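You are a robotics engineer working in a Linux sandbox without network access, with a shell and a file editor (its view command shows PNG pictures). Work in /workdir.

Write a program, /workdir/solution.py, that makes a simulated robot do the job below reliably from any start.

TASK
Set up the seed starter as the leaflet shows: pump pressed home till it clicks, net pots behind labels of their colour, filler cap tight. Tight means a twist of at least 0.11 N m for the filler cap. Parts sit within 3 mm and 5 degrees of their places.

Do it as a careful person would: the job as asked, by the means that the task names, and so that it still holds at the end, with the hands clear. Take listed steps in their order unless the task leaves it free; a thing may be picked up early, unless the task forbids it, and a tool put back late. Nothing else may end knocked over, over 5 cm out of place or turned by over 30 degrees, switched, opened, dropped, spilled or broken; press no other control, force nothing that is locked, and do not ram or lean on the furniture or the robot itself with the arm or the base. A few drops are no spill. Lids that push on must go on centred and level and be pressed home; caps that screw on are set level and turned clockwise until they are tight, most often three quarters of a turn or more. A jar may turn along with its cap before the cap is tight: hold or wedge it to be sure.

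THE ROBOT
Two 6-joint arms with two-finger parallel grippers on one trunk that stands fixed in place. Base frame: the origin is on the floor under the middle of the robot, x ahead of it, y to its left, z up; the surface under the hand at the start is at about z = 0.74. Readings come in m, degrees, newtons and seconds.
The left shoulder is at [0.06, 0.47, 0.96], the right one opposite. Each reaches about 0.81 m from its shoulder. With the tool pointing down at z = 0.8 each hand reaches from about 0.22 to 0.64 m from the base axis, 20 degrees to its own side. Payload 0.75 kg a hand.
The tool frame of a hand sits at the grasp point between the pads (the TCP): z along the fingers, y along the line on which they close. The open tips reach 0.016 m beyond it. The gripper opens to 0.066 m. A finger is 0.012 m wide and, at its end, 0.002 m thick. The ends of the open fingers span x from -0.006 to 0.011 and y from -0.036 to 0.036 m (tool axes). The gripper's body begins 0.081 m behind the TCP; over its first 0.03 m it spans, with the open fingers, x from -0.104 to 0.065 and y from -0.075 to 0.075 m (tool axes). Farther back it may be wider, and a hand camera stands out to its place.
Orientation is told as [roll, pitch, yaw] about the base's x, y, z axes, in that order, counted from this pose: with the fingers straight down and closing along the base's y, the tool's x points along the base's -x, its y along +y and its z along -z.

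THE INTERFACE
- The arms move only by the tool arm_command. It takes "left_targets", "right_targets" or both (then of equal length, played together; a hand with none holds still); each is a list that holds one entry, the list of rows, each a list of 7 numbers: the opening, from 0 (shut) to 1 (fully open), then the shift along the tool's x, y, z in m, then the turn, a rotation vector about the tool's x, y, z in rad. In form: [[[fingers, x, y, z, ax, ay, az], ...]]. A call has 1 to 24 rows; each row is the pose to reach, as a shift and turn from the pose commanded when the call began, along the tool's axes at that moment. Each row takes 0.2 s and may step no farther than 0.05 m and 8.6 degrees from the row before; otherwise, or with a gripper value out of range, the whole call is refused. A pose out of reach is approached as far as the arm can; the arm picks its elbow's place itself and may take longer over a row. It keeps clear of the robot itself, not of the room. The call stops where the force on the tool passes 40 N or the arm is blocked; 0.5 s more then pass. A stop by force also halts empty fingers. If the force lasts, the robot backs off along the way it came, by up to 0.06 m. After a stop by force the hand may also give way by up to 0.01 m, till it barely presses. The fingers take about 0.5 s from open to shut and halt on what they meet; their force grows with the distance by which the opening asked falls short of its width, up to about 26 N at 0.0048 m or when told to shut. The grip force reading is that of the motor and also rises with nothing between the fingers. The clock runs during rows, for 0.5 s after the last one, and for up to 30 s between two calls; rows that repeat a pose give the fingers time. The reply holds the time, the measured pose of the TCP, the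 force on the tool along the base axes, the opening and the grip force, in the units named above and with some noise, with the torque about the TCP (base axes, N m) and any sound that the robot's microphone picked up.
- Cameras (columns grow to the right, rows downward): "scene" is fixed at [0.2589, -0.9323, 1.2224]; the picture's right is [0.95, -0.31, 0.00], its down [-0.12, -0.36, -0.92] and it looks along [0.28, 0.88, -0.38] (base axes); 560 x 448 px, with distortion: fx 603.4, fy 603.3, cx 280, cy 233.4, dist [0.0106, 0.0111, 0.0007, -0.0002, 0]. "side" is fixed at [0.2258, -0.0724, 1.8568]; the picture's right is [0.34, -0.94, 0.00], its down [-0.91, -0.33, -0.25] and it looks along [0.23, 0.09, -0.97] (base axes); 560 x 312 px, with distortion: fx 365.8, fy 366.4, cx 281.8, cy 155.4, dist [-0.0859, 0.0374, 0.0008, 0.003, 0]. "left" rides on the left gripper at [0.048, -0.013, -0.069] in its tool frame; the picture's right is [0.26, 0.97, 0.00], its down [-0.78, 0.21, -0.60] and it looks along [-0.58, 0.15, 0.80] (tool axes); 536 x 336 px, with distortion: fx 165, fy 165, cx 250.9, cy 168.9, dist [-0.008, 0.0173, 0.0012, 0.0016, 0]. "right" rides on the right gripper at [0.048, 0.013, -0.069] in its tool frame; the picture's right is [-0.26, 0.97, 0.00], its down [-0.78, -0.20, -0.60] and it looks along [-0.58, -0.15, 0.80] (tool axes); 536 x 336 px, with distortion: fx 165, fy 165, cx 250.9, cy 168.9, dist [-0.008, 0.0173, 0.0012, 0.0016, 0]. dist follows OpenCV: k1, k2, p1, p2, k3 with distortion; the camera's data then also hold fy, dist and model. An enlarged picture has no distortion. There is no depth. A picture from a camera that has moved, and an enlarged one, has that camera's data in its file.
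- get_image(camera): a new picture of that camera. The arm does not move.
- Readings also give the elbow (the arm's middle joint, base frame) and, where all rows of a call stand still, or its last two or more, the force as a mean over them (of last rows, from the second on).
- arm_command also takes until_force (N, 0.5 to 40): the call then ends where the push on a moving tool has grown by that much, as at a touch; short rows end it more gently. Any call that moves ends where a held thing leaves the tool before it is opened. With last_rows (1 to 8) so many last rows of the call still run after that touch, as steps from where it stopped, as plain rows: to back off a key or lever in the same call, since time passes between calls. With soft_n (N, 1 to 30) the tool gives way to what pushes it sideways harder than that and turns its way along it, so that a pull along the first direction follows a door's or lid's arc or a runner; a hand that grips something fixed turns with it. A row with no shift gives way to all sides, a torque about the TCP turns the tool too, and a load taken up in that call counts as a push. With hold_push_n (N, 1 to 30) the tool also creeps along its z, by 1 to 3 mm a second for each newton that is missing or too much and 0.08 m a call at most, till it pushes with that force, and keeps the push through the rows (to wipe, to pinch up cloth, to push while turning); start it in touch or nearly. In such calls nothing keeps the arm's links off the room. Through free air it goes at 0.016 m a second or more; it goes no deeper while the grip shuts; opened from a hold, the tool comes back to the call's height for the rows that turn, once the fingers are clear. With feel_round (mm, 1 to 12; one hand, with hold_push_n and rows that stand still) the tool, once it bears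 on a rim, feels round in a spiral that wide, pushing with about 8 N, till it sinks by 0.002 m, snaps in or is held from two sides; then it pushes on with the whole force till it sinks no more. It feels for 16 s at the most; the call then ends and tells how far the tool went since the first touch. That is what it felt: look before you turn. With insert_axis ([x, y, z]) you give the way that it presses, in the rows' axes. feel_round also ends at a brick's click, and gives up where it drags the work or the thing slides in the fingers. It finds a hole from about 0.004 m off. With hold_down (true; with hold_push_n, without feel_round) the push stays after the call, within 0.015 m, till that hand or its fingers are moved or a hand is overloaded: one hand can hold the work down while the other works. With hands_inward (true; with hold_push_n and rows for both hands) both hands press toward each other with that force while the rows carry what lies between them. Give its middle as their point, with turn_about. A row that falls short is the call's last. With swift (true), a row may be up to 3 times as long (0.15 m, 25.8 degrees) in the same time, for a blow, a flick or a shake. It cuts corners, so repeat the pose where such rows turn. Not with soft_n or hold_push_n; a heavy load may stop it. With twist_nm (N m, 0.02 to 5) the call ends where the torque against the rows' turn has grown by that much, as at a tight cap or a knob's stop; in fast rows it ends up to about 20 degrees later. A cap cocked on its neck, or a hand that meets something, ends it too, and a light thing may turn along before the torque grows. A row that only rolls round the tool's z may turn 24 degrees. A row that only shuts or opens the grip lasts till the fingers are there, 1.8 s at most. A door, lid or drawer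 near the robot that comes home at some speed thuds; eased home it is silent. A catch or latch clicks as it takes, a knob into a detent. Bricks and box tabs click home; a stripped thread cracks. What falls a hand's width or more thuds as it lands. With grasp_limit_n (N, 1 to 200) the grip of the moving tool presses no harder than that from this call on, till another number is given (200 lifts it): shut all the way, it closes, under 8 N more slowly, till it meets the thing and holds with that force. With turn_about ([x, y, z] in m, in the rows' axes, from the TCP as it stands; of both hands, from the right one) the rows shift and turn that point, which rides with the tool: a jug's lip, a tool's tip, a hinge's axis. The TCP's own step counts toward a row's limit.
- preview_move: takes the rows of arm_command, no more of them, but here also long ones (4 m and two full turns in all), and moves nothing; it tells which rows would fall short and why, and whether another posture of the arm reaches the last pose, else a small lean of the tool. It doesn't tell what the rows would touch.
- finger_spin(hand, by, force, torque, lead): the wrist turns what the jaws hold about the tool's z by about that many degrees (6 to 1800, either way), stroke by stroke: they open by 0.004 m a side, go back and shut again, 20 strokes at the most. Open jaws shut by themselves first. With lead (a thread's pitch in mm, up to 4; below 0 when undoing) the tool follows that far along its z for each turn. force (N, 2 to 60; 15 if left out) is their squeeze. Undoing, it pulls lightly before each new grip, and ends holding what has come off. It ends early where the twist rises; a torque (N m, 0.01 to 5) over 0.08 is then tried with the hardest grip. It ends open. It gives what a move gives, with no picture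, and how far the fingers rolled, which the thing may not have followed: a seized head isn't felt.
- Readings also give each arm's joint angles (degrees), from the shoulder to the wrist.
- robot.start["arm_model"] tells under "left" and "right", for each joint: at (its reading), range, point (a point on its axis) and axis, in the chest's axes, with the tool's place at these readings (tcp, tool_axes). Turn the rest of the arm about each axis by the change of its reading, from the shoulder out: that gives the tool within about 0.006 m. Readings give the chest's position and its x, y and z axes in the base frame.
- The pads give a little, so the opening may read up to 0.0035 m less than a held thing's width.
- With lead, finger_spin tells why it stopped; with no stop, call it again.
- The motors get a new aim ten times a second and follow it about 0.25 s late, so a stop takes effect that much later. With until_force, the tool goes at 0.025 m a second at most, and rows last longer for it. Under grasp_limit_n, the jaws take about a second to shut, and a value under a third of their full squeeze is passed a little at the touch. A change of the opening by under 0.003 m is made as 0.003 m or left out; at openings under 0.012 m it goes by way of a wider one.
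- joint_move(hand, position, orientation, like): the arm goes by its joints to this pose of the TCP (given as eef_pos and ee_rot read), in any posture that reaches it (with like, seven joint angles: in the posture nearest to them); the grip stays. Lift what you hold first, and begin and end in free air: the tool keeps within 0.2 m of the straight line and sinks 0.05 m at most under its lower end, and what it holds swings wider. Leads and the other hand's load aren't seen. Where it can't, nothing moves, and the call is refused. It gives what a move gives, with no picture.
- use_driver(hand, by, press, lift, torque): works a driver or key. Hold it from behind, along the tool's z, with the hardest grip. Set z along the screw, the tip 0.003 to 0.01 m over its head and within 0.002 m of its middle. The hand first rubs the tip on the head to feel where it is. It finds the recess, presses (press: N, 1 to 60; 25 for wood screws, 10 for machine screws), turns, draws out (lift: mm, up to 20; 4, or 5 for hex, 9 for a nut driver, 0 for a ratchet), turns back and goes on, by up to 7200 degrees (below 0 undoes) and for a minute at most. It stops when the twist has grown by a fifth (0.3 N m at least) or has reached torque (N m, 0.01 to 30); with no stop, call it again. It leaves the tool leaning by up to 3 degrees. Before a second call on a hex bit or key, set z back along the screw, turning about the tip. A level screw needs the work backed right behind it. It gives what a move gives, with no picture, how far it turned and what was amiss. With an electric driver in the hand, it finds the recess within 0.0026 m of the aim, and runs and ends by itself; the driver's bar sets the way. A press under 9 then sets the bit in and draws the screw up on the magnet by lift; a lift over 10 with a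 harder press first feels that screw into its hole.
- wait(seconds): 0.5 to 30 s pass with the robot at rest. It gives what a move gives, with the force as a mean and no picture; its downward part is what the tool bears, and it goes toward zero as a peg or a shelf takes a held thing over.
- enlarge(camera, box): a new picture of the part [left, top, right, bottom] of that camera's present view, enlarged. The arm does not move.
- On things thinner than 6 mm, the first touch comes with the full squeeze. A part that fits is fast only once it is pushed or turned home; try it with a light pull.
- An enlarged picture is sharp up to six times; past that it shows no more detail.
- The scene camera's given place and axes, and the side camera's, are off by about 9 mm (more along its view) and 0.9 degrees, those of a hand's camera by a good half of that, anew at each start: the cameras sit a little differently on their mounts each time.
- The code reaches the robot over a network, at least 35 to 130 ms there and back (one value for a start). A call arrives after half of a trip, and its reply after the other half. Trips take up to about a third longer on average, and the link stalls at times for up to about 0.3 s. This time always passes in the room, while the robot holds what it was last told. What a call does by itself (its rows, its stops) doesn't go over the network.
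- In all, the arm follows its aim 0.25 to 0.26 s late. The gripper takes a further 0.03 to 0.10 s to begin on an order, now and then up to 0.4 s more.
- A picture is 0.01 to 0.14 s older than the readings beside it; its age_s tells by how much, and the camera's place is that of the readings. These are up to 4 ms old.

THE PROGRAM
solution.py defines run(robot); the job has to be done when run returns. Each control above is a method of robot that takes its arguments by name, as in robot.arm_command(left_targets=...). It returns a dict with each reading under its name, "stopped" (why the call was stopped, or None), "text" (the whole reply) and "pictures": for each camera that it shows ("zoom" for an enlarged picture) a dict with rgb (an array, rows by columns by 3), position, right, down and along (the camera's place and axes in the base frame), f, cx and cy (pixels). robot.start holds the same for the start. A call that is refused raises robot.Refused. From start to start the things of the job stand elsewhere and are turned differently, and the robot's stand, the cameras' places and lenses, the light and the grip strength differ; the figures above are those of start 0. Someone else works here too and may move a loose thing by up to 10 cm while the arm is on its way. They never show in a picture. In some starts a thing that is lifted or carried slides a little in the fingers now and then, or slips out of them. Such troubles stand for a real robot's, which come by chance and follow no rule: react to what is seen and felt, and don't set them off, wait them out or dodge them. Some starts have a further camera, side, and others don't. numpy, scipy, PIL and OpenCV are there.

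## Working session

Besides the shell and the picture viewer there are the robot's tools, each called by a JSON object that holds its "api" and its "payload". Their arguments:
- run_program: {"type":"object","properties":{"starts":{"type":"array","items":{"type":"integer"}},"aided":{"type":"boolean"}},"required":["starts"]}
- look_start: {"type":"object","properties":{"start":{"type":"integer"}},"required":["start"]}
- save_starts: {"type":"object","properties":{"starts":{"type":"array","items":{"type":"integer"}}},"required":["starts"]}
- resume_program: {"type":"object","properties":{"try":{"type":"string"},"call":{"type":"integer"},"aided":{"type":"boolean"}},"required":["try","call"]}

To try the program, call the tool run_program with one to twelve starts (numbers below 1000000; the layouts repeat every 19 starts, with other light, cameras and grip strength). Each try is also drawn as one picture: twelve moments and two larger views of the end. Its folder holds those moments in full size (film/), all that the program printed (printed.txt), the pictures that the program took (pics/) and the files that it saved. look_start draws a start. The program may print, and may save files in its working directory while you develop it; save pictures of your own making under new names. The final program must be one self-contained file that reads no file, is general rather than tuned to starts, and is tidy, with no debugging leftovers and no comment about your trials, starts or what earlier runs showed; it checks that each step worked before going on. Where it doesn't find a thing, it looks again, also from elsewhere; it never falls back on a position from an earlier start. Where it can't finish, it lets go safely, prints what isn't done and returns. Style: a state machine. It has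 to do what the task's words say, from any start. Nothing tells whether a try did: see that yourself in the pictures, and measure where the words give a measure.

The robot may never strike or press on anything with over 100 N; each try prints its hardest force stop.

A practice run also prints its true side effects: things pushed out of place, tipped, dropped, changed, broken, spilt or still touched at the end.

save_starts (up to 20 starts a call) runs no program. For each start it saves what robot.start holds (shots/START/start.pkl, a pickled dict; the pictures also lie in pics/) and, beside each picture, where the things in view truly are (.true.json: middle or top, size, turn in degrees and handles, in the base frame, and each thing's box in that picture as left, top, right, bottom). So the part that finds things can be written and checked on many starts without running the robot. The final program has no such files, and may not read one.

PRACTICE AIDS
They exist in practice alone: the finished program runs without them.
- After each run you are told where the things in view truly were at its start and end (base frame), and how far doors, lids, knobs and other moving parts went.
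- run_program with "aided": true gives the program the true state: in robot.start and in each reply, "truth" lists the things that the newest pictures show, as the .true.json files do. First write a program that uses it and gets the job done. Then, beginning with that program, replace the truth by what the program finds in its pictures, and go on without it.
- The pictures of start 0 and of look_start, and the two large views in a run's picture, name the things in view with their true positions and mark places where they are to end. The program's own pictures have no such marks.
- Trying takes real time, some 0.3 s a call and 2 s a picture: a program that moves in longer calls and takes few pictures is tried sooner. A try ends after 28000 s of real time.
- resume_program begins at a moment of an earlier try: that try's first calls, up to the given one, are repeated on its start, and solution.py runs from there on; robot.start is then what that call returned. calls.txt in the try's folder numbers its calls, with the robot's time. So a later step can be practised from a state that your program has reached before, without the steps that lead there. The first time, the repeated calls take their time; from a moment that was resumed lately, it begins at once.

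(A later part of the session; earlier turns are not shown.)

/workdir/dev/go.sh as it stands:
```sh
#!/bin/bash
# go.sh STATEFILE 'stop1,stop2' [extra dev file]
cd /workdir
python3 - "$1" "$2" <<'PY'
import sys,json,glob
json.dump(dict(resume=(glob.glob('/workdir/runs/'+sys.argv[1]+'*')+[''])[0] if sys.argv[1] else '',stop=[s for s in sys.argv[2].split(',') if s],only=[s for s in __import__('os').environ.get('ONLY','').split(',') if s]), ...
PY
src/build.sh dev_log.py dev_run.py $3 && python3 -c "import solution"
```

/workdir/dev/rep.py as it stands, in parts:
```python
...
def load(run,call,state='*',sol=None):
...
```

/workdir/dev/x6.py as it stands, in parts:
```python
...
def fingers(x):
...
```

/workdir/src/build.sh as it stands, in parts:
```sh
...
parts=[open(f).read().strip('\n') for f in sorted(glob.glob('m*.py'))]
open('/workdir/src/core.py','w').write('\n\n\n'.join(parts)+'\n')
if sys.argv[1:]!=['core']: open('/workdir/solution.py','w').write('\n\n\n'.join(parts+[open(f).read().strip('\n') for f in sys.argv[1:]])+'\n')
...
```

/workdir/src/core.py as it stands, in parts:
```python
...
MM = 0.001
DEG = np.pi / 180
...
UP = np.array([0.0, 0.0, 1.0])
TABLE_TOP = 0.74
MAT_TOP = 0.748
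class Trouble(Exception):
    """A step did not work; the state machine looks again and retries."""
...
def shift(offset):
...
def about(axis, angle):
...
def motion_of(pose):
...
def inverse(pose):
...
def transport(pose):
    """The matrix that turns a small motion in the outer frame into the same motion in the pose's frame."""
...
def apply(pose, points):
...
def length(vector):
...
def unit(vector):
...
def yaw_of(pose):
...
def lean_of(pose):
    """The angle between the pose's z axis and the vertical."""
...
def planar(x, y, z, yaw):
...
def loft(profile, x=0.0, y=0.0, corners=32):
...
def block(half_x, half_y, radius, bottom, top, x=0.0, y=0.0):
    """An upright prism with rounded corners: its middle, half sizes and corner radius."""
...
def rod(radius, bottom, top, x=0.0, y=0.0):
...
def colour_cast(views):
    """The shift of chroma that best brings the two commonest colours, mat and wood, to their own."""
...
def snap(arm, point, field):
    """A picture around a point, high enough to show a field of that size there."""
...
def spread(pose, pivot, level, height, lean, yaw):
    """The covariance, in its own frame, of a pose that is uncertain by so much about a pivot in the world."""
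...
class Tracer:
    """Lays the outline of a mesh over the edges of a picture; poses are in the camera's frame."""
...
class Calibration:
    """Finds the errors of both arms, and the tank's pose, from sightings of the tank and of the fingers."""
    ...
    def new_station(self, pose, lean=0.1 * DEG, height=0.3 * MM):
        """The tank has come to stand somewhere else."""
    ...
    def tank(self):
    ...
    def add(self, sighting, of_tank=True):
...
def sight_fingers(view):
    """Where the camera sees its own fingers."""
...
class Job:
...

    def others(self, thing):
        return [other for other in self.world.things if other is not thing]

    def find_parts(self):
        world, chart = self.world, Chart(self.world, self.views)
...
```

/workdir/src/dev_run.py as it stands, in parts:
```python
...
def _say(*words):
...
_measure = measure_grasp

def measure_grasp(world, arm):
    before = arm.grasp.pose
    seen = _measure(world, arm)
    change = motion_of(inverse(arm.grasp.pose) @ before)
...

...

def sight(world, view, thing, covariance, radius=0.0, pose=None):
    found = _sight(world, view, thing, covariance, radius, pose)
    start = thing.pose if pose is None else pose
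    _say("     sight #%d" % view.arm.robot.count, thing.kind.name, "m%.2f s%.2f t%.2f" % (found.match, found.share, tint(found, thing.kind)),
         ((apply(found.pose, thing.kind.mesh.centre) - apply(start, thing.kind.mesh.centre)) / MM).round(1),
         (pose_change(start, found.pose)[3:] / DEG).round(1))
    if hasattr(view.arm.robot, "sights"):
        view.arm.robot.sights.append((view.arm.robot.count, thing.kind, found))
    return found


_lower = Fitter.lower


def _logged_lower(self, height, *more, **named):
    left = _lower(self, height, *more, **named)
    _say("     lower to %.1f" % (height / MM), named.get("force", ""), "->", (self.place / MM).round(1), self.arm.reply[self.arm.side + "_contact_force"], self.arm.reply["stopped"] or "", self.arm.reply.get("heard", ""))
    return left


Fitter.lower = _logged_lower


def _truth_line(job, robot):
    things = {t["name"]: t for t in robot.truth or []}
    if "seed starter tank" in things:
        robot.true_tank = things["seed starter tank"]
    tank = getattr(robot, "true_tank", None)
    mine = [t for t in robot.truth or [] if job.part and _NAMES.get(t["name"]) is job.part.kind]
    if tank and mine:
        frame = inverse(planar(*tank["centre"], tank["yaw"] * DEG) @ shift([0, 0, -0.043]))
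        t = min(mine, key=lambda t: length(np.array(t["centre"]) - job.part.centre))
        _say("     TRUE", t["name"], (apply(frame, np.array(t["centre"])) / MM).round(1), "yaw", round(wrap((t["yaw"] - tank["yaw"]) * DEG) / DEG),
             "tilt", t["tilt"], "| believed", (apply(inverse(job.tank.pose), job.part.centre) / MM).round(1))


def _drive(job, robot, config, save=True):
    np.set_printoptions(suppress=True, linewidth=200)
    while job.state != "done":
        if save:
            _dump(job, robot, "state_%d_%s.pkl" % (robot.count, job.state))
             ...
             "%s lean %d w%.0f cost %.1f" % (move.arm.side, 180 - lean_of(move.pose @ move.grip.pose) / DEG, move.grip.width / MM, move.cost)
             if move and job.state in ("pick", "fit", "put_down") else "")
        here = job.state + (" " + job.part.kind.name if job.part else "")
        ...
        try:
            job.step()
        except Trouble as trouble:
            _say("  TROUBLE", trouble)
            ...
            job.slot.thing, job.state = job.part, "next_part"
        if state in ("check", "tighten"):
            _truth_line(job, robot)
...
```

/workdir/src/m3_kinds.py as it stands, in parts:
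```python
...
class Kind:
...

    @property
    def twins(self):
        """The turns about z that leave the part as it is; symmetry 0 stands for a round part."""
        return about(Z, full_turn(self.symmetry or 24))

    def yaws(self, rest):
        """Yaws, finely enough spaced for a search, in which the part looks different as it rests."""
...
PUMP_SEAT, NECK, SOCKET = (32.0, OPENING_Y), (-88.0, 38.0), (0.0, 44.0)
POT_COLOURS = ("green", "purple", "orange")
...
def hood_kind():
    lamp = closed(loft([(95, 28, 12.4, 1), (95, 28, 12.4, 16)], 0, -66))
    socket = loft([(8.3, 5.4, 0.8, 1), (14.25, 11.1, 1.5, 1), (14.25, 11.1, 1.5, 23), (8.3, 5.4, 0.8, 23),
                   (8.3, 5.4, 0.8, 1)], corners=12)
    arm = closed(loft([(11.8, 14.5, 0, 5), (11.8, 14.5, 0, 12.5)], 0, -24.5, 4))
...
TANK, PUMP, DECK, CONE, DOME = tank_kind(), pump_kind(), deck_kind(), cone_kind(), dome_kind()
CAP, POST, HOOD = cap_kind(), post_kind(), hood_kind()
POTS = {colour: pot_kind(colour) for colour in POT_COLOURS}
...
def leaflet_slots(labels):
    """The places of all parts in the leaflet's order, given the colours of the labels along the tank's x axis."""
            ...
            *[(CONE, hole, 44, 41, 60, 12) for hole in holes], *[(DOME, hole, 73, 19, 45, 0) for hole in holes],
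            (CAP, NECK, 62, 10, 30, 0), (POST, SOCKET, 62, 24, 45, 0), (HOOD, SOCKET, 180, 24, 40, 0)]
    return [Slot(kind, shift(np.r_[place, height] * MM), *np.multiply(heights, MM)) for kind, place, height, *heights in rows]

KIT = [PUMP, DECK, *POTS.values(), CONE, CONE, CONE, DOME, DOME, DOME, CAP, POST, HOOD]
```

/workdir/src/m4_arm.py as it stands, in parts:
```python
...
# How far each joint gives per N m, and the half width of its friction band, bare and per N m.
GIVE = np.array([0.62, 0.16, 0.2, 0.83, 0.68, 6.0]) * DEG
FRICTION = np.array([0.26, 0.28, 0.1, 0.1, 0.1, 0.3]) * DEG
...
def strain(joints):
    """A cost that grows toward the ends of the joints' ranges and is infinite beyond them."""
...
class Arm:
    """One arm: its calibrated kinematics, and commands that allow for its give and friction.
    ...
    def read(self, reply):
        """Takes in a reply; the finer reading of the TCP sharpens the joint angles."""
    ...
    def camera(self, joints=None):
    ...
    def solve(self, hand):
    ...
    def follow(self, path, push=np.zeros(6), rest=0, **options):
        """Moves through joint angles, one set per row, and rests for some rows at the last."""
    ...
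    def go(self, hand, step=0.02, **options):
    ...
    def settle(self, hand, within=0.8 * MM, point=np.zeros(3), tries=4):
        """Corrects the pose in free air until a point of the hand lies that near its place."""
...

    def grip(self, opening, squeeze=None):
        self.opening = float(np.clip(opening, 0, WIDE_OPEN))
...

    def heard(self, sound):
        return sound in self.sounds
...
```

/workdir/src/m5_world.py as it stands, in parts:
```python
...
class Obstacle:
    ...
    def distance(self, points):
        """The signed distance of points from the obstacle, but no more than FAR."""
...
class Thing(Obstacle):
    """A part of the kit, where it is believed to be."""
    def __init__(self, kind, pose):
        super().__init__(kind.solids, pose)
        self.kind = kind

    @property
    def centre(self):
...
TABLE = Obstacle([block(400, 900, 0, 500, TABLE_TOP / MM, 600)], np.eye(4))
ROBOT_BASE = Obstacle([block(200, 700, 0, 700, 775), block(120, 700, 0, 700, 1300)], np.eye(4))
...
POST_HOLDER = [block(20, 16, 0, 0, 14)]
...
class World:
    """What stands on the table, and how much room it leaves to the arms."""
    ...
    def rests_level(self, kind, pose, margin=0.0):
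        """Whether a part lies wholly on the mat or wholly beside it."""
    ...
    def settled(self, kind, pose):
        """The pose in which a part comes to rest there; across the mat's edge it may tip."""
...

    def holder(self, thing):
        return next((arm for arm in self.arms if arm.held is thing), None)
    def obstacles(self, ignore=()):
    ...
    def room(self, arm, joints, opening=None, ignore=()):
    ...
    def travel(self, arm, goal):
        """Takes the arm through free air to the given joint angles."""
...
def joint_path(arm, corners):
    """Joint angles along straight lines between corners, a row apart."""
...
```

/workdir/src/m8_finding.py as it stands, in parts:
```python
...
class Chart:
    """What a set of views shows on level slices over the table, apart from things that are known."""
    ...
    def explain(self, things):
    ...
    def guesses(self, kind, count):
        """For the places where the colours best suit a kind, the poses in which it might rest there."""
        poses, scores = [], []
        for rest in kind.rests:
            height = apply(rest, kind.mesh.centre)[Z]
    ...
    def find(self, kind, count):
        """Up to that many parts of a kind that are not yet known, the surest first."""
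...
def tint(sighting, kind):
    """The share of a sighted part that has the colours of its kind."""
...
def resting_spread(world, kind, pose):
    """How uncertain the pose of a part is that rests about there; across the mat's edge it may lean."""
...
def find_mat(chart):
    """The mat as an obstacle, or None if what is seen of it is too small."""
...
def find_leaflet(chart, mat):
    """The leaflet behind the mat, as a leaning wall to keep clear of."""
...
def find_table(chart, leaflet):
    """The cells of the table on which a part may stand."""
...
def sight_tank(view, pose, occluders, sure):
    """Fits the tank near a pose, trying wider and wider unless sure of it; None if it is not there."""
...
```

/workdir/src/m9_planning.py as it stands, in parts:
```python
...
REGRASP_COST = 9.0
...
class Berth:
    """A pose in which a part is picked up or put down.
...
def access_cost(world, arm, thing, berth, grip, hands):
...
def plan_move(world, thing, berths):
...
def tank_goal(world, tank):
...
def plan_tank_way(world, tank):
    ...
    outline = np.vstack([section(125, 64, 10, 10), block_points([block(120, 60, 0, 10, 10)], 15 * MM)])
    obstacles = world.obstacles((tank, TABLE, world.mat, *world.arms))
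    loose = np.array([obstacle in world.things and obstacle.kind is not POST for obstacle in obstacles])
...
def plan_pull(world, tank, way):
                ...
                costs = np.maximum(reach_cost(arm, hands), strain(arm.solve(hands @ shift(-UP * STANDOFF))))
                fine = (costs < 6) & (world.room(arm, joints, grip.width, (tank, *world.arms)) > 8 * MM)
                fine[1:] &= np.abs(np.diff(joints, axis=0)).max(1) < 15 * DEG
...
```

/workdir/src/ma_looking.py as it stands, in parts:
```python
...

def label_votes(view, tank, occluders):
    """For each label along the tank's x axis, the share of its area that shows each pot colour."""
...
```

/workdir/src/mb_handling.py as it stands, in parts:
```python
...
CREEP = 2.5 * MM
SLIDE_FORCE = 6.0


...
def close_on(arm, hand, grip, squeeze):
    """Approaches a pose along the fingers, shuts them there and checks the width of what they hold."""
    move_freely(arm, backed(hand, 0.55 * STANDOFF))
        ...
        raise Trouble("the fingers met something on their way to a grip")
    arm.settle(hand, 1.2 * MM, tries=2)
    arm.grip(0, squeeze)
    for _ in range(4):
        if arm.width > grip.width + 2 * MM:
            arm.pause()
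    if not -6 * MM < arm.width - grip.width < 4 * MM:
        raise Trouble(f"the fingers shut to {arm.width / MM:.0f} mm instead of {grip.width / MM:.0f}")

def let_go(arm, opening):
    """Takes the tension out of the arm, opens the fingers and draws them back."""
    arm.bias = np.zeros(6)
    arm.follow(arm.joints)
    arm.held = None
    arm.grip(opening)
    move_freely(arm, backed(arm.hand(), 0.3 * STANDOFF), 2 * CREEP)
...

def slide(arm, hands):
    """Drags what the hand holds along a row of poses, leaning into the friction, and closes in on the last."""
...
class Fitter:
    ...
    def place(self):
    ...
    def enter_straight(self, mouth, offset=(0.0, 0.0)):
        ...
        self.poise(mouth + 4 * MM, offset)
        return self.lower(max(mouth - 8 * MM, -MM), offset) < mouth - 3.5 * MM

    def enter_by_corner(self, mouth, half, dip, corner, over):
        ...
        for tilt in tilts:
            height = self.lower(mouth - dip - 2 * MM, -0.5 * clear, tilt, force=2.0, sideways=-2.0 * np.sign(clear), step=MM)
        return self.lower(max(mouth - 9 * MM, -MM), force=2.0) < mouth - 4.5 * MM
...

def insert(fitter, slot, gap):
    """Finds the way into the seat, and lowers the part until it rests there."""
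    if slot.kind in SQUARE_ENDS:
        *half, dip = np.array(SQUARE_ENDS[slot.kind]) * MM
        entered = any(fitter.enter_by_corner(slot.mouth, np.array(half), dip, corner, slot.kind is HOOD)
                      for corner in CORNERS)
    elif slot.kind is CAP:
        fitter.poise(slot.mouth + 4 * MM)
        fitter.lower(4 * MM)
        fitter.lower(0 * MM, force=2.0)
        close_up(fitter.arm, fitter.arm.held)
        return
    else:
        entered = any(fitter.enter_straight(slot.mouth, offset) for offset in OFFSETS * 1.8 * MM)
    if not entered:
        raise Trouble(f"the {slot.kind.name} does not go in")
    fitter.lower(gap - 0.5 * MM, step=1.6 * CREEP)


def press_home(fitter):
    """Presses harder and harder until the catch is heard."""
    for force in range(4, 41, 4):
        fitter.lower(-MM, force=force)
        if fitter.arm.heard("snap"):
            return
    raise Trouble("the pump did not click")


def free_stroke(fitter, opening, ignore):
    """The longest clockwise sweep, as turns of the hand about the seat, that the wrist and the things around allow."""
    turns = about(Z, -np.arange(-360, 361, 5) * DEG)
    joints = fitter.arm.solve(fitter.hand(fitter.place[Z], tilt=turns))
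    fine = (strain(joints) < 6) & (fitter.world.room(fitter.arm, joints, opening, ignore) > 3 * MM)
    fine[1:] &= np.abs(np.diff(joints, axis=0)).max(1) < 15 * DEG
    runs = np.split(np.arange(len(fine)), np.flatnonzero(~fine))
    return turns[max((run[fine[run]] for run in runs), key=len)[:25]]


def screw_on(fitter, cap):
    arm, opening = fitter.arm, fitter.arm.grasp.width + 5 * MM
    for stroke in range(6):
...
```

View /workdir/tmp/x.png

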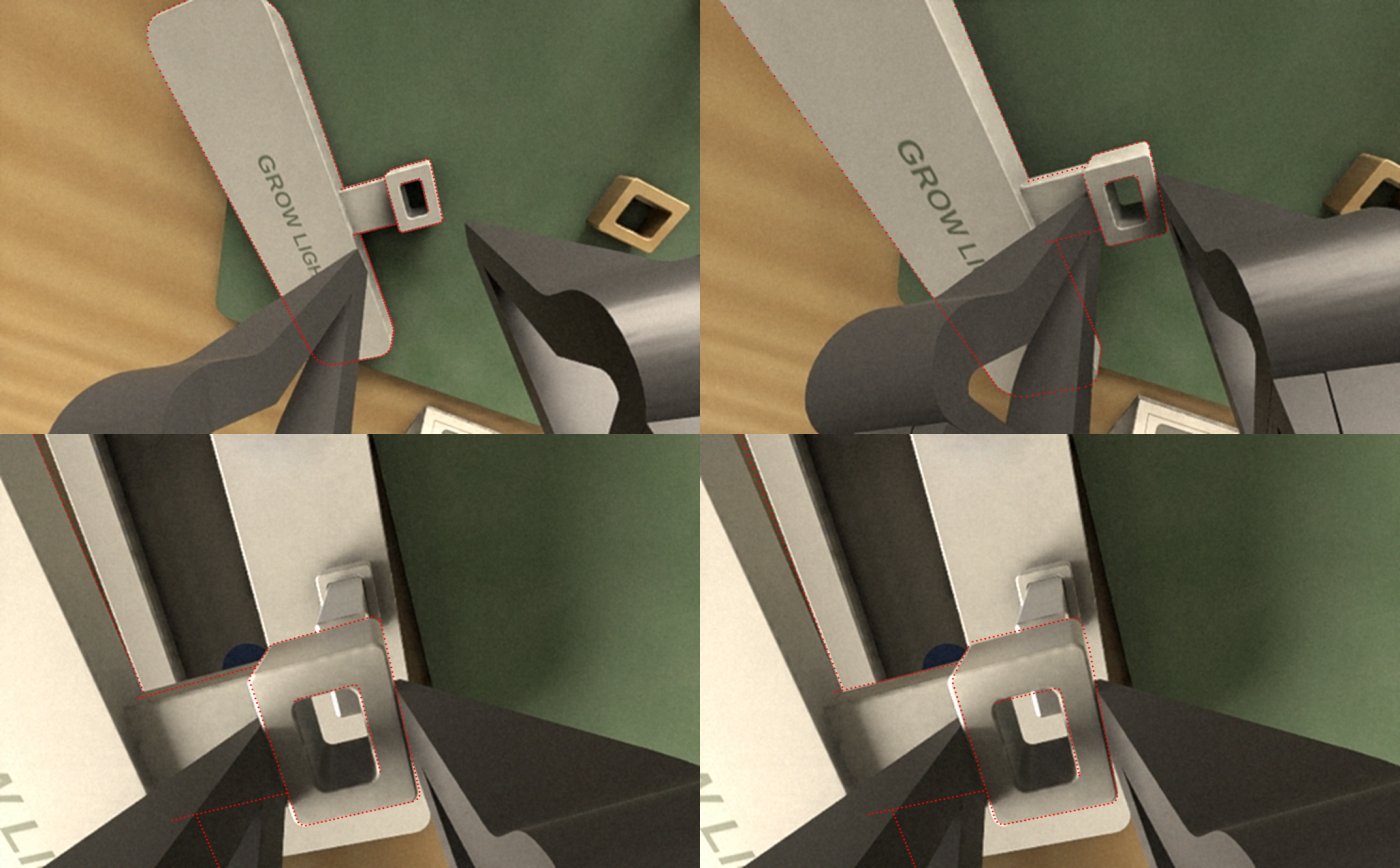

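```bash
cd /workdir && python3 - <<'EOF'
def edit(path,*pairs):
    p='/workdir/src/'+path;s=open(p).read()
    for a,b in pairs:
        assert a in s,(path,a[:60]);s=s.replace(a,b)
    open(p,'w').write(s)
edit('m3_kinds.py',('''loft([(8.3, 5.4, 0.8, 1), (14.25, 11.1, 1.5, 1), (14.25, 11.1, 1.5, 23), (8.3, 5.4, 0.8, 23),
                   (8.3, 5.4, 0.8, 1)], corners=12)''','''loft([(11, 8, 1, 1), (14.25, 11.1, 1.5, 1), (14.25, 11.1, 1.5, 23), (8.3, 5.4, 0.8, 23),
                   (8.3, 5.4, 0.8, 1), (11, 8, 1, 1)], corners=12)'''),
 ("(CAP, NECK, 62, 10, 30, 0)","(CAP, NECK, 62, 10, 32, 0)"),("(HOOD, SOCKET, 180, 24, 40, 0)","(HOOD, SOCKET, 179, 24, 42, 0)"))
edit('m4_arm.py',("0.68, 6.0]","0.68, 2.5]"),
 ('''    def heard(self''','''    @property
    def twist(self):
        """The torque with which the hand turns clockwise about the vertical, friction included."""
        return self.reply[self.side + "_ft_torque"][Z]

    def heard(self'''))
edit('m5_world.py',('''        self.kind = kind

''','''        self.kind, self.riders = kind, []

    def move_to(self, pose):
        """Changes the pose, and that of the parts which are fitted to this one."""
        for rider in self.riders:
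            rider.pose = pose @ inverse(self.pose) @ rider.pose
        self.pose = pose

'''),('''    def holder(self''','''    def others(self, thing):
        return [other for other in self.things if other is not thing]

    def holder(self'''))
edit('m9_planning.py',("obstacles = world.obstacles((tank, TABLE, world.mat, *world.arms))","obstacles = world.obstacles((tank, *tank.riders, TABLE, world.mat, *world.arms))"),
 ("world.room(arm, joints, grip.width, (tank, *world.arms))","world.room(arm, joints, grip.width, (tank, *tank.riders, *world.arms))"))
p='/workdir/src/ma_looking.py';s=open(p).read()
a=s.index('def sight(');b=s.index('def label_votes')
s=s[:a]+'''def sight(world, view, thing, covariance, radius=0.0, pose=None):
    """The best fit of a part within a radius of where it is expected."""
    tracer = Tracer(view, thing.kind.mesh, world.others(thing))
    expected = inverse(view.pose) @ (thing.pose if pose is None else pose)
    starts = [expected] + [tracer.search(expected, radius * part) for part in (0.4, 1.0) if radius]
    return max((tracer.fit(start, expected, covariance) for start in starts), key=lambda sighting: sighting.merit)


def credible(sighting, kind):
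    return sighting.match > 0.5 and sighting.share > 0.2 and tint(sighting, kind) > 0.35


def sight_in_all(world, views, thing, pose, covariance, radius):
    """A part's pose from several pictures in turn; None unless most of them show it."""
    shown = 0
    for view in views:
        drift = spread(pose, apply(pose, thing.kind.mesh.centre), 0.5 * MM, 0.5 * MM, 0.2 * DEG, 0.2 * DEG)
        sighting = sight(world, view, thing, covariance + drift, 2 * MM if shown else radius, pose)
        if credible(sighting, thing.kind):
            pose, shown = sighting.pose, shown + 1
            covariance = np.linalg.inv(np.linalg.inv(covariance + drift) + 0.5 * sighting.information)
    return pose if shown > len(views) / 2 else None


def close_up(arm, thing):
    return snap(arm, thing.centre, 2 * thing.kind.mesh.radius + 30 * MM)


def measure_grasp(world, arm, closely=False):
    """Finds in pictures how the part sits in the fingers; tells whether it was seen there."""
    thing = arm.held
    views = [close_up(arm, thing)]
    if closely and thing.kind.mesh.radius > 50 * MM:
        views.append(snap(arm, thing.pose[:3, 3] + 10 * MM * UP, 70 * MM))
    for looseness, swings in ((1.0, [0]), (3.0, [0, 15, -15, 30, -30, 50, -50, 70, -70, 90, -90])):
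        play = np.array([2 * MM * looseness, 0.6 * MM, 2 * MM * looseness, 1.2 * DEG, 3 * DEG * looseness, 1.2 * DEG])
        holds = about(Y, np.array(swings) * DEG) @ arm.hold
        spreads = [transport(hold) @ np.diag(play ** 2) @ transport(hold).T for hold in holds]
        sightings = [sight(world, views[0], thing, covariance, 5 * MM * looseness, arm.hand() @ hold)
                     for hold, covariance in zip(holds, spreads)]
        best = int(np.argmax([sighting.merit for sighting in sightings]))
        if credible(sightings[best], thing.kind):
            pose = sight_in_all(world, views, thing, sightings[best].pose, spreads[best], 0) if views[1:] else None
            thing.pose = sightings[best].pose if pose is None else pose
            arm.grasp = replace(arm.grasp, pose=inverse(thing.pose) @ arm.hand())
            return True
    return False


def hunt(world, kind, near):
    """Looks for a part that is not among the known ones: about a point, then all over the table. None if in vain."""
    views = []
    for aside in [] if near is None else [(0, 0), (0, 0), (0.06, 0.06), (-0.06, -0.06), (0.06, -0.06), (-0.06, 0.06)]:
        point = np.r_[near[:2] + aside, MAT_TOP]
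        view = look_at(world, nearest_arm(world, point), point, [0.28, 0.34], 0.28, views, weight=4.0)
        views += [view] if view else []
        found = Chart(world, views).find(kind, 1) if len(views) > 1 else []
        if found:
            return found[0]
    for toward in UP, unit(UP + [-0.5, 0, 0]):
        views += survey(world, toward)
        found = Chart(world, views).find(kind, 1)
        if found:
            return found[0]
    return None


'''+s[b:]
open(p,'w').write(s)

p='/workdir/src/mb_handling.py';s=open(p).read()
a=s.index('def insert(')
s=s[:a]+'''def insert(fitter, slot, gap):
    """Finds the way into the seat, and lowers the part until it rests there or is within a gap of it."""
    if slot.kind in SQUARE_ENDS:
        *half, dip = np.array(SQUARE_ENDS[slot.kind]) * MM
        entered = any(fitter.enter_by_corner(slot.mouth, np.array(half), dip, corner, slot.kind is HOOD)
                      for corner in CORNERS)
    else:
        entered = any(fitter.enter_straight(slot.mouth, offset) for offset in OFFSETS * 1.8 * MM)
    if not entered:
        raise Trouble(f"the {slot.kind.name} does not go in")
    if slot.kind is not CAP:
        fitter.lower(gap - 0.5 * MM, step=1.6 * CREEP)


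def press_home(fitter):
    """Presses harder and harder until the catch is heard."""
    for force in range(4, 45, 4):
        if fitter.arm.heard("snap"):
            fitter.lower(-MM, force=force)
            return
        fitter.lower(-MM, force=force)
    raise Trouble("the pump did not click")


def free_stroke(fitter, height, opening):
    """The longest clockwise sweep about the seat, in steps of 2 degrees, that the wrist and its surroundings allow."""
    turns = about(Z, -np.arange(-360, 361, 2) * DEG)
    joints = fitter.arm.solve(fitter.hand(height, tilt=turns))
    fine = (strain(joints) < 6) & (fitter.world.room(fitter.arm, joints, opening) > 2.5 * MM)
    fine[1:] &= np.abs(np.diff(joints, axis=0)).max(1) < 15 * DEG
    runs = np.split(np.arange(len(fine)), np.flatnonzero(~fine))
    return turns[max((run[fine[run]] for run in runs), key=len)[:100]]


def screw_on(fitter):
    """Turns the cap that sits on the neck, stroke by stroke, until it resists well beyond the twist that is asked for."""
    arm, turned, twists = fitter.arm, 0, [0.0]
    opening, height = arm.grasp.width + 5 * MM, fitter.place[Z]
    arm.grasp = replace(CAP.grips[0])
    while turned < 1200:
        height = np.clip(height, MM, 5 * MM)
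        turns = free_stroke(fitter, height, opening)
        if len(turns) < 15:
            raise Trouble("there is no room to turn the cap")
        arm.relax()
        arm.grip(opening)
        arm.follow(joint_path(arm, [arm.joints, arm.solve(fitter.hand(height, tilt=turns[0]))])[1:])
        arm.settle(fitter.hand(height, tilt=turns[0]))
        shut_on(arm, arm.grasp, CAP.squeeze)
        index = 0
        while index < len(turns) - 1:
            stride = min(4 if twists[-1] < TWIST_FELT else 1, len(turns) - 1 - index)
            index, turned = index + stride, turned + 2 * stride
            arm.go(fitter.hand(fitter.place[Z], tilt=turns[index]), push=fitter.push(3.0), rest=1)
            twists.append(arm.twist)
            if min(twists[-2:]) > TWIST_TIGHT or np.mean(twists[-12:]) > 0.8 * TWIST_TIGHT:
                return
        height = fitter.place[Z]
    raise Trouble("the cap does not get tight")
'''
s=s.replace("SLIDE_FORCE = 6.0\n","SLIDE_FORCE = 5.0\n# Readings of the wrist, in N m; they include about 0.06 of its own friction.\nTWIST_FELT, TWIST_TIGHT = 0.13, 0.28\n")
s=s.replace('''    arm.settle(hand, 1.2 * MM, tries=2)
    arm.grip(0, squeeze)
''','''    arm.settle(hand, 1.2 * MM, tries=2)
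    shut_on(arm, grip, squeeze)


def shut_on(arm, grip, squeeze):
    arm.grip(0, squeeze)
''').replace('''"""Approaches a pose along the fingers, shuts them there and checks the width of what they hold."""''','''"""Approaches a pose along the fingers and shuts them there."""''')
s=s.replace('''    arm.bias = np.zeros(6)
    arm.follow(arm.joints)
    arm.held = None
''','''    arm.relax()
    arm.held = None
''')
s=s.replace('''def slide(arm''','''def withdraw(world, arm):
    """Gets a hand clear after a failed step: upward with what it holds, or backward with open fingers."""
    if arm.held and abs(arm.width - arm.grasp.width) > 8 * MM:
        arm.held = None
    if not arm.held and arm.opening == 0:
        arm.relax()
        arm.grip(arm.width + 6 * MM)
    for _ in range(4):
        if world.room(arm, arm.joints, ignore=[other for other in world.arms]) > 25 * MM:
            return
        ways = [raised(arm.hand(), 20 * MM), backed(arm.hand(), 20 * MM)]
        ways = [way for way in ways[::1 if arm.held else -1] if np.isfinite(strain(arm.solve(way)))]
        if not ways or arm.go(ways[0], 2 * CREEP):
            return


def slide(arm''')
s=s.replace("sideways=-2.0 * np.sign(clear)","sideways=-(1.0 if over else 1.5) * np.sign(clear)")
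s=s.replace("return self.lower(max(mouth - 8 * MM, -MM), offset) < mouth - 3.5 * MM","return self.lower(mouth - 7 * MM, offset) < mouth - 3 * MM")
open(p,'w').write(s)
edit('m4_arm.py',('''    def grip(self''','''    def relax(self):
        """Brings the command to where the hand is, so that it does not spring when the fingers open."""
        self.bias = np.zeros(6)
        self.follow(self.joints)

    def grip(self'''))
EOF
cat > src/mc_job.py <<'EOF'
# --------------------------------------------------------------------- the state machine

TRIES_PER_STEP, TRIES_IN_ALL = 10, 45


class Job:
    """The state machine. Each state is a method that does one step and returns the next state."""

    def __init__(self, robot):
        self.arms = [Arm(robot, side) for side in ("left", "right")]
        self.world, self.calibration = World(self.arms), Calibration(self.arms)
        self.views, self.slots, self.labels = [], [], None
        self.tank, self.tank_way, self.tank_seen = None, None, False
        self.part = self.slot = self.move = None
        self.troubles = []
        self.state = "wake"

    def step(self):
        try:
            self.state = getattr(self, self.state)()
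        except Exception as trouble:
            print(f"{self.state}: {trouble}")
            self.troubles.append(self.slot)
            spent = self.troubles.count(self.slot) >= TRIES_PER_STEP or len(self.troubles) >= TRIES_IN_ALL
            self.state = "done" if self.state == "finish" else "finish" if spent else "recover"

    # Getting to know the table.

    def wake(self):
        """Each hand camera finds its own fingers, and so its place on the hand."""
        for arm in self.arms:
            for turn in (0, 35, -35):
                self.world.travel(arm, REST_POSTURE + np.eye(6)[5] * turn * DEG)
                sighting = sight_fingers(snap(arm, apply(arm.hand(), -12 * MM * UP), 0.08))
                if sighting.match > 0.65:
                    self.calibration.add(sighting, of_tank=False)
                    break
        return "survey_table"

    def survey_table(self):
        self.views = survey(self.world, unit(UP - [0.15 * len(self.troubles), 0, 0]))
        for arm in self.arms:
            arm.colour_cast = colour_cast([view for view in self.views if view.arm is arm])
        return "find_parts" if self.tank_seen else "find_tank"

    def find_tank(self):
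        """Tries the places where the tank was or seems to be, and calibrates the arms on it."""
        if self.tank:
            self.world.things.remove(self.tank)
            guesses = [self.tank.pose] + [poses[len(poses) // 4] for poses in Chart(self.world, self.views).guesses(TANK, 4)]
            self.world.things.append(self.tank)
        else:
            guesses = [poses[len(poses) // 4] for poses in Chart(self.world, self.views).guesses(TANK, 4)]
        for guess in guesses:
            point = apply(guess, TANK.mesh.centre)
            view = look_at(self.world, nearest_arm(self.world, point), point, [0.24, 0.3], 0.25)
            sightings = [sight_tank(view, guess @ turn, [], False) for turn in about(Z, [0, np.pi]) if view]
            if any(sightings):
                best = max(filter(None, sightings), key=lambda sighting: sighting.merit)
                if self.tank is None:
                    self.tank = Thing(TANK, best.pose)
                    self.world.things.append(self.tank)
                self.tank_came_to(best.pose, view.arm)
                return "read_labels" if self.world.mat else "find_parts"
        raise Trouble("the tank was not found")

    def tank_came_to(self, pose, first_arm):
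        """Takes note that the tank stands about there now, and measures it with both arms."""
        self.tank_seen = False
        self.tank.move_to(self.world.settled(TANK, planar(*pose[:3, 3], yaw_of(pose))))
        level = self.world.mat is None or self.world.rests_level(TANK, self.tank.pose, 8 * MM)
        self.calibration.new_station(self.tank.pose, *(() if level else (4 * DEG, 4 * MM)))
        count = 3 if self.world.mat else 5
        for arm in sorted(self.arms, key=lambda arm: arm is not first_arm):
            if not arm.held and self.view_tank(arm, count) < count - 1:
                raise Trouble("the tank was not seen well enough")
        self.tank_seen = True

    def view_tank(self, arm, count):
        """Looks at the tank from several sides, which calibrates the arm; tells how many looks showed it."""
        views, shown = [], 0
        while shown < count and len(views) < count + 3:
            view = look_at(self.world, arm, self.tank.centre, [0.24, 0.3], 0.23, views)
            if view is None:
                break
            views.append(view)
            sighting = sight_tank(view, self.tank.pose, self.world.others(self.tank), shown > 1)
            if sighting:
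                self.calibration.add(sighting)
                self.tank.move_to(self.calibration.tank)
                shown += 1
        return shown

    def find_parts(self):
        world, chart = self.world, Chart(self.world, self.views)
        mat = find_mat(chart)
        if mat is None:
            raise Trouble("the mat was not found")
        leaflet = find_leaflet(chart, mat)
        world.mat, world.table = mat, find_table(chart, leaflet)
        for second_look in (False, True):
            missing = list(KIT)
            for thing in world.others(self.tank):
                missing.remove(thing.kind)
            if missing and second_look:
                self.views += survey(world, unit(UP - [0.5, 0, 0]))
            chart = Chart(world, self.views)
            for kind in dict.fromkeys(missing):
                found = chart.find(kind, missing.count(kind))
                world.things += found
                chart.explain(found)
        holders = [Obstacle(POST_HOLDER, thing.pose) for thing in world.things
                   if thing.kind is POST and lean_of(thing.pose) < 10 * DEG]
        world.fixtures = [TABLE, ROBOT_BASE, mat, leaflet, *holders]
        self.views = []
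        return "read_labels"

    def read_labels(self):
        """Reads the colours of the labels, if the tank's front can be seen where it stands."""
        views, votes = [], 0
        toward = unit(UP - self.tank.pose[:3, Y])
        while self.labels is None and len(views) < 3 and (self.tank_placed() or toward[X] < 0.3):
            point = apply(self.tank.pose, np.array([0, -64, 31]) * MM)
            views.append(look_at(self.world, self.arms[len(views) % 2], point, [0.2, 0.26], 0.18, (), toward, 8))
            if views[-1]:
                votes += label_votes(views[-1], self.tank, self.world.others(self.tank))
                order = votes.argmax(1)
                if len(set(order)) == 3 and (votes.max(1) > 0.1 + 0.7 * votes.sum(1)).all():
                    self.labels = [POT_COLOURS[index] for index in order]
        if not self.tank_placed():
            return "clear_way"
        if self.labels is None:
            raise Trouble("the labels could not be read")
        self.slots = self.slots or leaflet_slots(self.labels)
        return "next_part"

    # Bringing the tank within reach.

    def tank_placed(self):
        off = motion_of(inverse(tank_goal(self.world, self.tank)) @ self.tank.pose)
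        return length(off[:2]) < 28 * MM and abs(off[5]) < 12 * DEG and lean_of(self.tank.pose) < 1.2 * DEG

    def clear_way(self):
        self.part = self.slot = None
        plan = plan_tank_way(self.world, self.tank)
        if plan is None:
            raise Trouble("the tank has no way to the front")
        self.tank_way, blockers = plan
        self.part = next(iter([arm.held for arm in self.arms if arm.held] + blockers), None)
        return "plan" if self.part else "pull_tank"

    def pull_tank(self):
        plan = plan_pull(self.world, self.tank, self.tank_way)
        if plan is None:
            raise Trouble("no hand can take hold of the tank")
        move, count = plan
        arm, opening = move.arm, move.berth.opening(move.grip)
        hover(self.world, arm, self.tank.pose @ move.grip.pose, opening)
        self.watch_tank(arm)
        self.tank_seen = False
        close_on(arm, self.tank.pose @ move.grip.pose, move.grip, TANK.squeeze)
        try:
            slide(arm, self.tank_way[:count] @ move.grip.pose)
        finally:
            self.tank.move_to(arm.hand() @ inverse(move.grip.pose))
        let_go(arm, opening)
        self.tank_came_to(self.tank.pose, arm)
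        return "read_labels"

    def watch_tank(self, arm):
        """Checks the tank's pose in a picture from where the hand is, and sharpens it for work nearby."""
        view, expected = snap(arm, self.tank.centre, 0.2), self.calibration.tank
        near = spread(expected, arm.hand()[:3, 3], 2 * MM, 2 * MM, 0.5 * DEG, 0.5 * DEG)
        sighting = sight(self.world, view, self.tank, near, 4 * MM, expected)
        if sighting.match < 0.62 or length(apply(sighting.pose, TANK.points) - apply(expected, TANK.points)).max() > 3 * MM:
            self.tank_seen = False
            raise Trouble("the tank is not where it was")
        self.calibration.add(sighting)
        self.tank.move_to(sight(self.world, view, self.tank, near / 9, pose=self.calibration.tank).pose)

    # Moving one part.

    def next_part(self):
        self.slot = next((slot for slot in self.slots if slot.thing is None), None)
        if self.slot is None:
            return "inspect"
        loose = [thing for thing in self.world.things if thing.kind is self.slot.kind and thing not in self.tank.riders]
        self.part = min(loose, key=lambda thing: length(thing.centre - self.tank.centre), default=None)
        return "plan" if self.part else "search"

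    def seat(self):
        return self.tank.pose @ self.slot.pose

    def plan(self):
        """Chooses the next pick or put: straight to the goal if that is good, else by way of the table."""
        world, part = self.world, self.part
        on_tank = self.slot and self.tank.distance(part.points).min() < 15 * MM
        berths = [Berth(part.pose, self.slot.rise, 4 * MM) if on_tank else Berth(part.pose)]
        if self.slot:
            berths += [Berth(raised(self.seat(), gap), self.slot.rise - gap, 3 * MM, 400 * gap, gap)
                       for gap in np.arange(0, self.slot.drop + MM, 2 * MM)]
            self.move = plan_move(world, part, berths)
            if self.move is None or self.move.cost > REGRASP_COST + 4:
                self.move = plan_move(world, part, berths + free_berths(world, part))
        else:
            lane = [Obstacle([block(135, 74, 10, 0, 62)], pose) for pose in self.tank_way[::2]]
            self.move = plan_move(world, part, berths + free_berths(world, part, lane, 0.0))
        if self.move is None:
            raise Trouble(f"no way to move the {part.kind.name}")
        return "carry" if self.move.arm.held else "pick"

    def pick(self):
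        world, part, move, arm = self.world, self.part, self.move, self.move.arm
        grip = replace(move.grip, pose=inverse(part.pose) @ move.pose @ move.grip.pose)
        hover(world, arm, part.pose @ grip.pose, move.berth.opening(grip))
        sighting = sight(world, close_up(arm, part), part, resting_spread(world, part.kind, part.pose), 10 * MM)
        if not credible(sighting, part.kind):
            raise Trouble(f"the {part.kind.name} is not where it was")
        part.pose = sighting.pose
        close_on(arm, part.pose @ grip.pose, grip, part.kind.squeeze)
        arm.held, arm.grasp = part, replace(move.grip)
        if not measure_grasp(world, arm):
            arm.held = None
            raise Trouble(f"the {part.kind.name} is not seen in the fingers")
        move_freely(arm, raised(arm.hand(), move.berth.rise), 2 * CREEP)
        return "plan"

    def carry(self):
        """Brings the part over the place where it goes, and looks at how it sits in the fingers there."""
        move, arm = self.move, self.move.arm
        give_way(self.world, arm)
        self.world.travel(arm, arm.solve(raised(move.pose, move.berth.rise) @ arm.grasp.pose))
        if not measure_grasp(self.world, arm, move.berth.snug):
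            raise Trouble(f"the {self.part.kind.name} is not seen in the fingers")
        if not np.isfinite(access_cost(self.world, arm, self.part, move.berth, arm.grasp, move.pose[None] @ arm.grasp.pose)):
            return "plan"
        return "fit" if move.berth.snug else "put_down"

    def put_down(self):
        move, arm = self.move, self.move.arm
        set_down(Fitter(self.world, arm, move.pose))
        let_go(arm, move.berth.opening(arm.grasp))
        self.part.pose = self.world.settled(self.part.kind, move.pose)
        return "plan" if self.slot or not np.isfinite(move.berth.toll) else "clear_way"

    def fit(self):
        move, arm, slot = self.move, self.move.arm, self.slot
        twin = about(Z, yaw_of(inverse(move.berth.pose) @ move.pose))
        self.watch_tank(arm)
        fitter, arm.sounds = Fitter(self.world, arm, self.seat() @ twin), ""
        if slot.kind is HOOD:
            self.aim_at_tenon(fitter)
        insert(fitter, slot, move.berth.gap)
        if slot.kind is PUMP:
            press_home(fitter)
        if slot.kind is CAP:
            screw_on(fitter)
        let_go(arm, move.berth.opening(arm.grasp))
        return "check"

    def aim_at_tenon(self, fitter):
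        """The post has play in its socket: holds the hood aside, so that the camera sees where its top is."""
        post, arm = next(thing for thing in self.tank.riders if thing.kind is POST), fitter.arm
        aside = -22 * MM * unit(apply(inverse(fitter.seat), arm.camera()[:3, 3])[:2])
        move_freely(arm, fitter.hand(self.slot.rise, aside))
        near = spread(post.pose, post.pose[:3, 3], 0.5 * MM, 0.5 * MM, DEG, 1.5 * DEG)
        sighting = sight(self.world, snap(arm, apply(post.pose, 0.12 * UP), 0.08), post, near, 3 * MM)
        if credible(sighting, POST):
            post.pose = sighting.pose
        twist = (yaw_of(inverse(fitter.seat) @ post.pose) + np.pi / 2) % np.pi - np.pi / 2
        tenon = apply(inverse(fitter.seat) @ post.pose, 0.142 * UP)
        fitter.seat = fitter.seat @ planar(tenon[X], tenon[Y], 0.0, twist)

    def check(self):
        """Accepts the part if it is seen in its place, from where the hand is or else from farther away."""
        arm, part, views = self.move.arm, self.part, []
        for look in range(3):
            view = look_at(self.world, arm, part.centre, [0.16, 0.22], 0.1 + part.kind.mesh.radius, views) if look else close_up(arm, part)
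            views += [view] if view else []
            seat = min(self.seat() @ part.kind.twins, key=lambda twin: length(motion_of(inverse(twin) @ part.pose)[3:]))
            near = spread(seat, apply(seat, part.kind.mesh.centre), 2.5 * MM, 3 * MM, 3 * DEG, 3 * DEG)
            pose = sight_in_all(self.world, views, part, seat, near, 5 * MM)
            if pose is not None and in_place(part.kind, pose, seat):
                part.pose, self.slot.thing = pose, part
                self.tank.riders.append(part)
                return "next_part"
        raise Trouble(f"the {part.kind.name} is not seen in its place")

    # When something has gone wrong, and at the end.

    def recover(self):
        for arm in self.arms:
            withdraw(self.world, arm)
        if self.world.mat is None:
            return "survey_table"
        if not self.tank_seen:
            self.views = survey(self.world) if self.troubles.count(self.slot) > 2 else []
            return "find_tank"
        if self.part is None and self.slot is None:
            return "read_labels"
        return "plan" if self.part and self.world.holder(self.part) else "search"

    def search(self):
        """Finds the current part anew."""
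        world, kind = self.world, self.part.kind if self.part else self.slot.kind
        near, zone = None, []
        if self.part:
            world.things.remove(self.part)
            near = self.part.centre
            zone = [Obstacle([rod(120, 0, 10 + 2 * kind.mesh.centre[Z] / MM)], shift([*near[:2], TABLE_TOP]))]
        world.fixtures, self.part = world.fixtures + zone, None
        try:
            self.part = hunt(world, kind, near)
        finally:
            world.fixtures = [fixture for fixture in world.fixtures if fixture not in zone]
        if self.part is None:
            raise Trouble(f"the {kind.name} was not found")
        world.things.append(self.part)
        return "plan" if self.slot else "clear_way"

    def inspect(self):
        return "finish"

    def finish(self):
        for arm in self.arms:
            self.world.travel(arm, REST_POSTURE)
        return "done"


def in_place(kind, pose, seat):
    """Whether a measured pose lies well within what the task allows."""
    off = apply(pose, kind.mesh.centre) - apply(seat, kind.mesh.centre)
    turn = motion_of(inverse(seat) @ pose)[3:] * [1, 1, bool(kind.symmetry)]
    return length(off) < 2.6 * MM and length(turn) < 4.5 * DEG


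def run(robot):
    job = Job(robot)
    while job.state != "done":
        job.step()
EOF
python3 - <<'EOF'
p='/workdir/src/m3_kinds.py';s=open(p).read()
s=s.replace("KIT = [PUMP, DECK, *POTS.values(), CONE, CONE, CONE, DOME, DOME, DOME, CAP, POST, HOOD]","# The order in which parts are searched for: those that are easy to tell come first.\nKIT = [HOOD, DECK, *POTS.values(), CAP, PUMP, DOME, DOME, DOME, CONE, CONE, CONE, POST]");open(p,'w').write(s)
p='/workdir/src/m8_finding.py';s=open(p).read()
s=s.replace('''        poses, scores = [], []
        for rest in kind.rests:''','''        if not self.views:
            return
        poses, scores = [], []
        for rest in kind.rests:''');open(p,'w').write(s)
p='/workdir/src/dev_run.py';s=open(p).read()
a=s.index('        try:\n            job.step()');b=s.index('        if state in ("check"')
s=s[:a]+'        job.step()\n'+s[b:]
s=s.replace('''def measure_grasp(world, arm):
    before = arm.grasp.pose
    seen = _measure(world, arm)''','''def print(*words, file=None):
    import builtins
    if file is not None:
        return builtins.print(*words, file=file)
    _say("  TROUBLE", *words)
    if "Trouble" not in _tb.format_exc(limit=0) and "NoneType: None" not in _tb.format_exc(limit=0):
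        _say(_tb.format_exc(limit=-3))


def measure_grasp(world, arm, *more):
    before = arm.grasp.pose
    seen = _measure(world, arm, *more)''')
s=s.replace('''    return left

''','''    if self.arm.held and self.arm.held.kind is HOOD and _json.load(open("/workdir/tmp/dev.json")).get("only"):
        snap(self.arm, self.arm.held.pose[:3, 3], 0.1)
        t = {t["name"]: t for t in self.arm.robot.truth}
        if "lamp post" in t and "lamp hood" in t:
            _say("         ", [(t[n]["centre"], t[n]["yaw"], t[n]["tilt"], t[n]["foot_top_z"]) for n in ("lamp post", "lamp hood")])
    return left

''')
s=s.replace('''("pick", "fit", "put_down")''','''("pick", "carry")''')
open(p,'w').write(s)
EOF
ONLY=post,hood dev/go.sh '' ''
```

```text
{"resume": "", "stop": [], "only": ["post", "hood"]}
```

{"api": "run_program", "payload": {"starts": [19,26,28], "aided": true}}

```text
start 19: the program ran to its end; ended at 1691 s after 1256 calls; force stops 0; side effects: none; picture: runs/020_start19/film.png
truly, at the start (base frame, m): seed starter tank middle [0.577, -0.04, 0.791], turned -90.0 degrees; grow deck middle [0.44, -0.04, 0.756], turned -90.0 degrees; green net pot middle [0.51, 0.215, 0.77], turned -90.0 degrees; peat cone middle [0.66, 0.12, 0.772], turned -112.0 degrees; sprouting dome middle [0.255, -0.226, 0.759], turned -157.0 degrees; purple net pot middle [0.498, 0.295, 0.77], turned -123.0 degrees; peat cone middle [0.456, 0.362, 0.764], turned 35.0 degrees; sprouting dome middle [0.297, -0.13, 0.759], turned -33.0 degrees; orange net pot middle [0.504, 0.156, 0.77], turned -5.0 degrees; peat cone middle [0.585, 0.327, 0.772], turned 133.0 degrees; sprouting dome middle [0.468, -0.262, 0.767], turned -84.0 degrees; lamp post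 middle [0.525, -0.22, 0.819], turned -90.0 degrees; lamp hood middle [0.589, -0.38, 0.759], turned 72.0 degrees; water pump middle [0.435, 0.135, 0.771], turned -90.0 degrees; filler cap middle [0.435, 0.225, 0.756], turned -90.0 degrees; green potting mat middle [0.545, -0.04, 0.751], turned -90.0 degrees
truly, at the end (base frame, m): seed starter tank middle [0.312, -0.005, 0.783], turned -91.0 degrees; grow deck middle [0.318, -0.4, 0.748], turned -60.0 degrees; green net pot middle [0.51, 0.215, 0.77], turned -90.0 degrees; peat cone middle [0.66, 0.12, 0.772], turned -112.0 degrees; sprouting dome middle [0.255, -0.226, 0.759], turned -157.0 degrees; purple net pot middle [0.498, 0.295, 0.77], turned -123.0 degrees; peat cone middle [0.456, 0.362, 0.764], turned 35.0 degrees; sprouting dome middle [0.356, -0.28, 0.759], turned -60.0 degrees; orange net pot middle [0.504, 0.156, 0.77], turned -5.0 degrees; peat cone middle [0.585, 0.327, 0.772], turned 133.0 degrees; sprouting dome middle [0.468, -0.262, 0.767], turned -84.0 degrees; lamp post middle [0.354, -0.006, 0.873], turned -91.0 degrees; lamp hood middle [0.31, -0.005, 0.929], turned -91.0 degrees; water pump middle [0.435, 0.135, 0.771], turned -90.0 degrees; filler cap middle [0.435, 0.225, 0.756], turned -90.0 degrees

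start 26: the program ran to its end; ended at 1602 s after 1236 calls; force stops 0; side effects: none; picture: runs/020_start26/film.png
truly, at the start (base frame, m): seed starter tank middle [0.579, -0.013, 0.791], turned 174.0 degrees; grow deck middle [0.346, -0.041, 0.753], turned -52.0 degrees; green net pot middle [0.51, 0.215, 0.77], turned -90.0 degrees; peat cone middle [0.673, -0.157, 0.772], turned 52.0 degrees; sprouting dome middle [0.304, -0.194, 0.759], turned 62.0 degrees; purple net pot middle [0.51, 0.29, 0.77], turned -90.0 degrees; peat cone middle [0.624, 0.196, 0.772], turned 156.0 degrees; sprouting dome middle [0.303, -0.291, 0.759], turned -36.0 degrees; orange net pot middle [0.506, 0.152, 0.77], turned -60.0 degrees; peat cone middle [0.607, 0.381, 0.752], turned -5.0 degrees; sprouting dome middle [0.302, -0.398, 0.759], turned -4.0 degrees; lamp post middle [0.525, -0.22, 0.819], turned -90.0 degrees; lamp hood middle [0.617, -0.398, 0.759], turned -59.0 degrees; water pump middle [0.435, 0.135, 0.771], turned -90.0 degrees; filler cap middle [0.435, 0.225, 0.756], turned -90.0 degrees; green potting mat middle [0.545, -0.04, 0.751], turned -90.0 degrees
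truly, at the end (base frame, m): seed starter tank middle [0.307, -0.008, 0.783], turned 99.0 degrees; grow deck middle [0.439, -0.298, 0.756], turned -90.0 degrees; green net pot middle [0.51, 0.215, 0.77], turned -90.0 degrees; peat cone middle [0.673, -0.157, 0.772], turned 52.0 degrees; sprouting dome middle [0.304, -0.194, 0.759], turned 62.0 degrees; purple net pot middle [0.51, 0.29, 0.77], turned -90.0 degrees; peat cone middle [0.624, 0.196, 0.772], turned 156.0 degrees; sprouting dome middle [0.303, -0.291, 0.759], turned -36.0 degrees; orange net pot middle [0.506, 0.152, 0.77], turned -60.0 degrees; peat cone middle [0.607, 0.381, 0.752], turned -5.0 degrees; sprouting dome middle [0.302, -0.398, 0.759], turned -4.0 degrees; lamp post middle [0.265, -0.014, 0.873], turned -81.0 degrees; lamp hood middle [0.308, -0.006, 0.929], turned 99.0 degrees; water pump middle [0.435, 0.135, 0.771], turned -90.0 degrees; filler cap middle [0.435, 0.225, 0.756], turned -90.0 degrees

start 28: the program ran to its end; ended at 1507 s after 1218 calls; force stops 0; side effects: none; picture: runs/020_start28/film.png
truly, at the start (base frame, m): seed starter tank middle [0.577, -0.04, 0.791], turned -90.0 degrees; grow deck middle [0.423, -0.012, 0.756], turned -94.0 degrees; green net pot middle [0.51, 0.215, 0.77], turned -90.0 degrees; peat cone middle [0.642, 0.128, 0.772], turned 7.0 degrees; sprouting dome middle [0.278, -0.273, 0.759], turned -117.0 degrees; purple net pot middle [0.51, 0.29, 0.77], turned -90.0 degrees; peat cone middle [0.651, 0.213, 0.772], turned -103.0 degrees; sprouting dome middle [0.451, -0.186, 0.767], turned 144.0 degrees; orange net pot middle [0.497, 0.16, 0.77], turned -81.0 degrees; peat cone middle [0.578, 0.342, 0.772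], turned -60.0 degrees; sprouting dome middle [0.291, -0.356, 0.759], turned 12.0 degrees; lamp post middle [0.525, -0.22, 0.819], turned -90.0 degrees; lamp hood middle [0.587, -0.365, 0.759], turned 38.0 degrees; water pump middle [0.433, 0.148, 0.763], turned -49.0 degrees; filler cap middle [0.425, 0.234, 0.756], turned -17.0 degrees; green potting mat middle [0.545, -0.04, 0.751], turned -90.0 degrees
truly, at the end (base frame, m): seed starter tank middle [0.312, -0.004, 0.783], turned -92.0 degrees; grow deck middle [0.326, 0.295, 0.748], turned 90.0 degrees; green net pot middle [0.51, 0.215, 0.77], turned -90.0 degrees; peat cone middle [0.642, 0.128, 0.772], turned 7.0 degrees; sprouting dome middle [0.278, -0.273, 0.759], turned -117.0 degrees; purple net pot middle [0.51, 0.29, 0.77], turned -90.0 degrees; peat cone middle [0.651, 0.213, 0.772], turned -103.0 degrees; sprouting dome middle [0.473, -0.266, 0.767], turned -156.0 degrees; orange net pot middle [0.497, 0.16, 0.77], turned -81.0 degrees; peat cone middle [0.578, 0.342, 0.772], turned -60.0 degrees; sprouting dome middle [0.291, -0.356, 0.759], turned 12.0 degrees; lamp post middle [0.353, -0.007, 0.873], turned -91.0 degrees; lamp hood middle [0.31, -0.008, 0.93], turned -91.0 degrees; water pump middle [0.432, 0.148, 0.763], turned 35.0 degrees; filler cap middle [0.425, 0.234, 0.756], turned -16.0 degrees
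```

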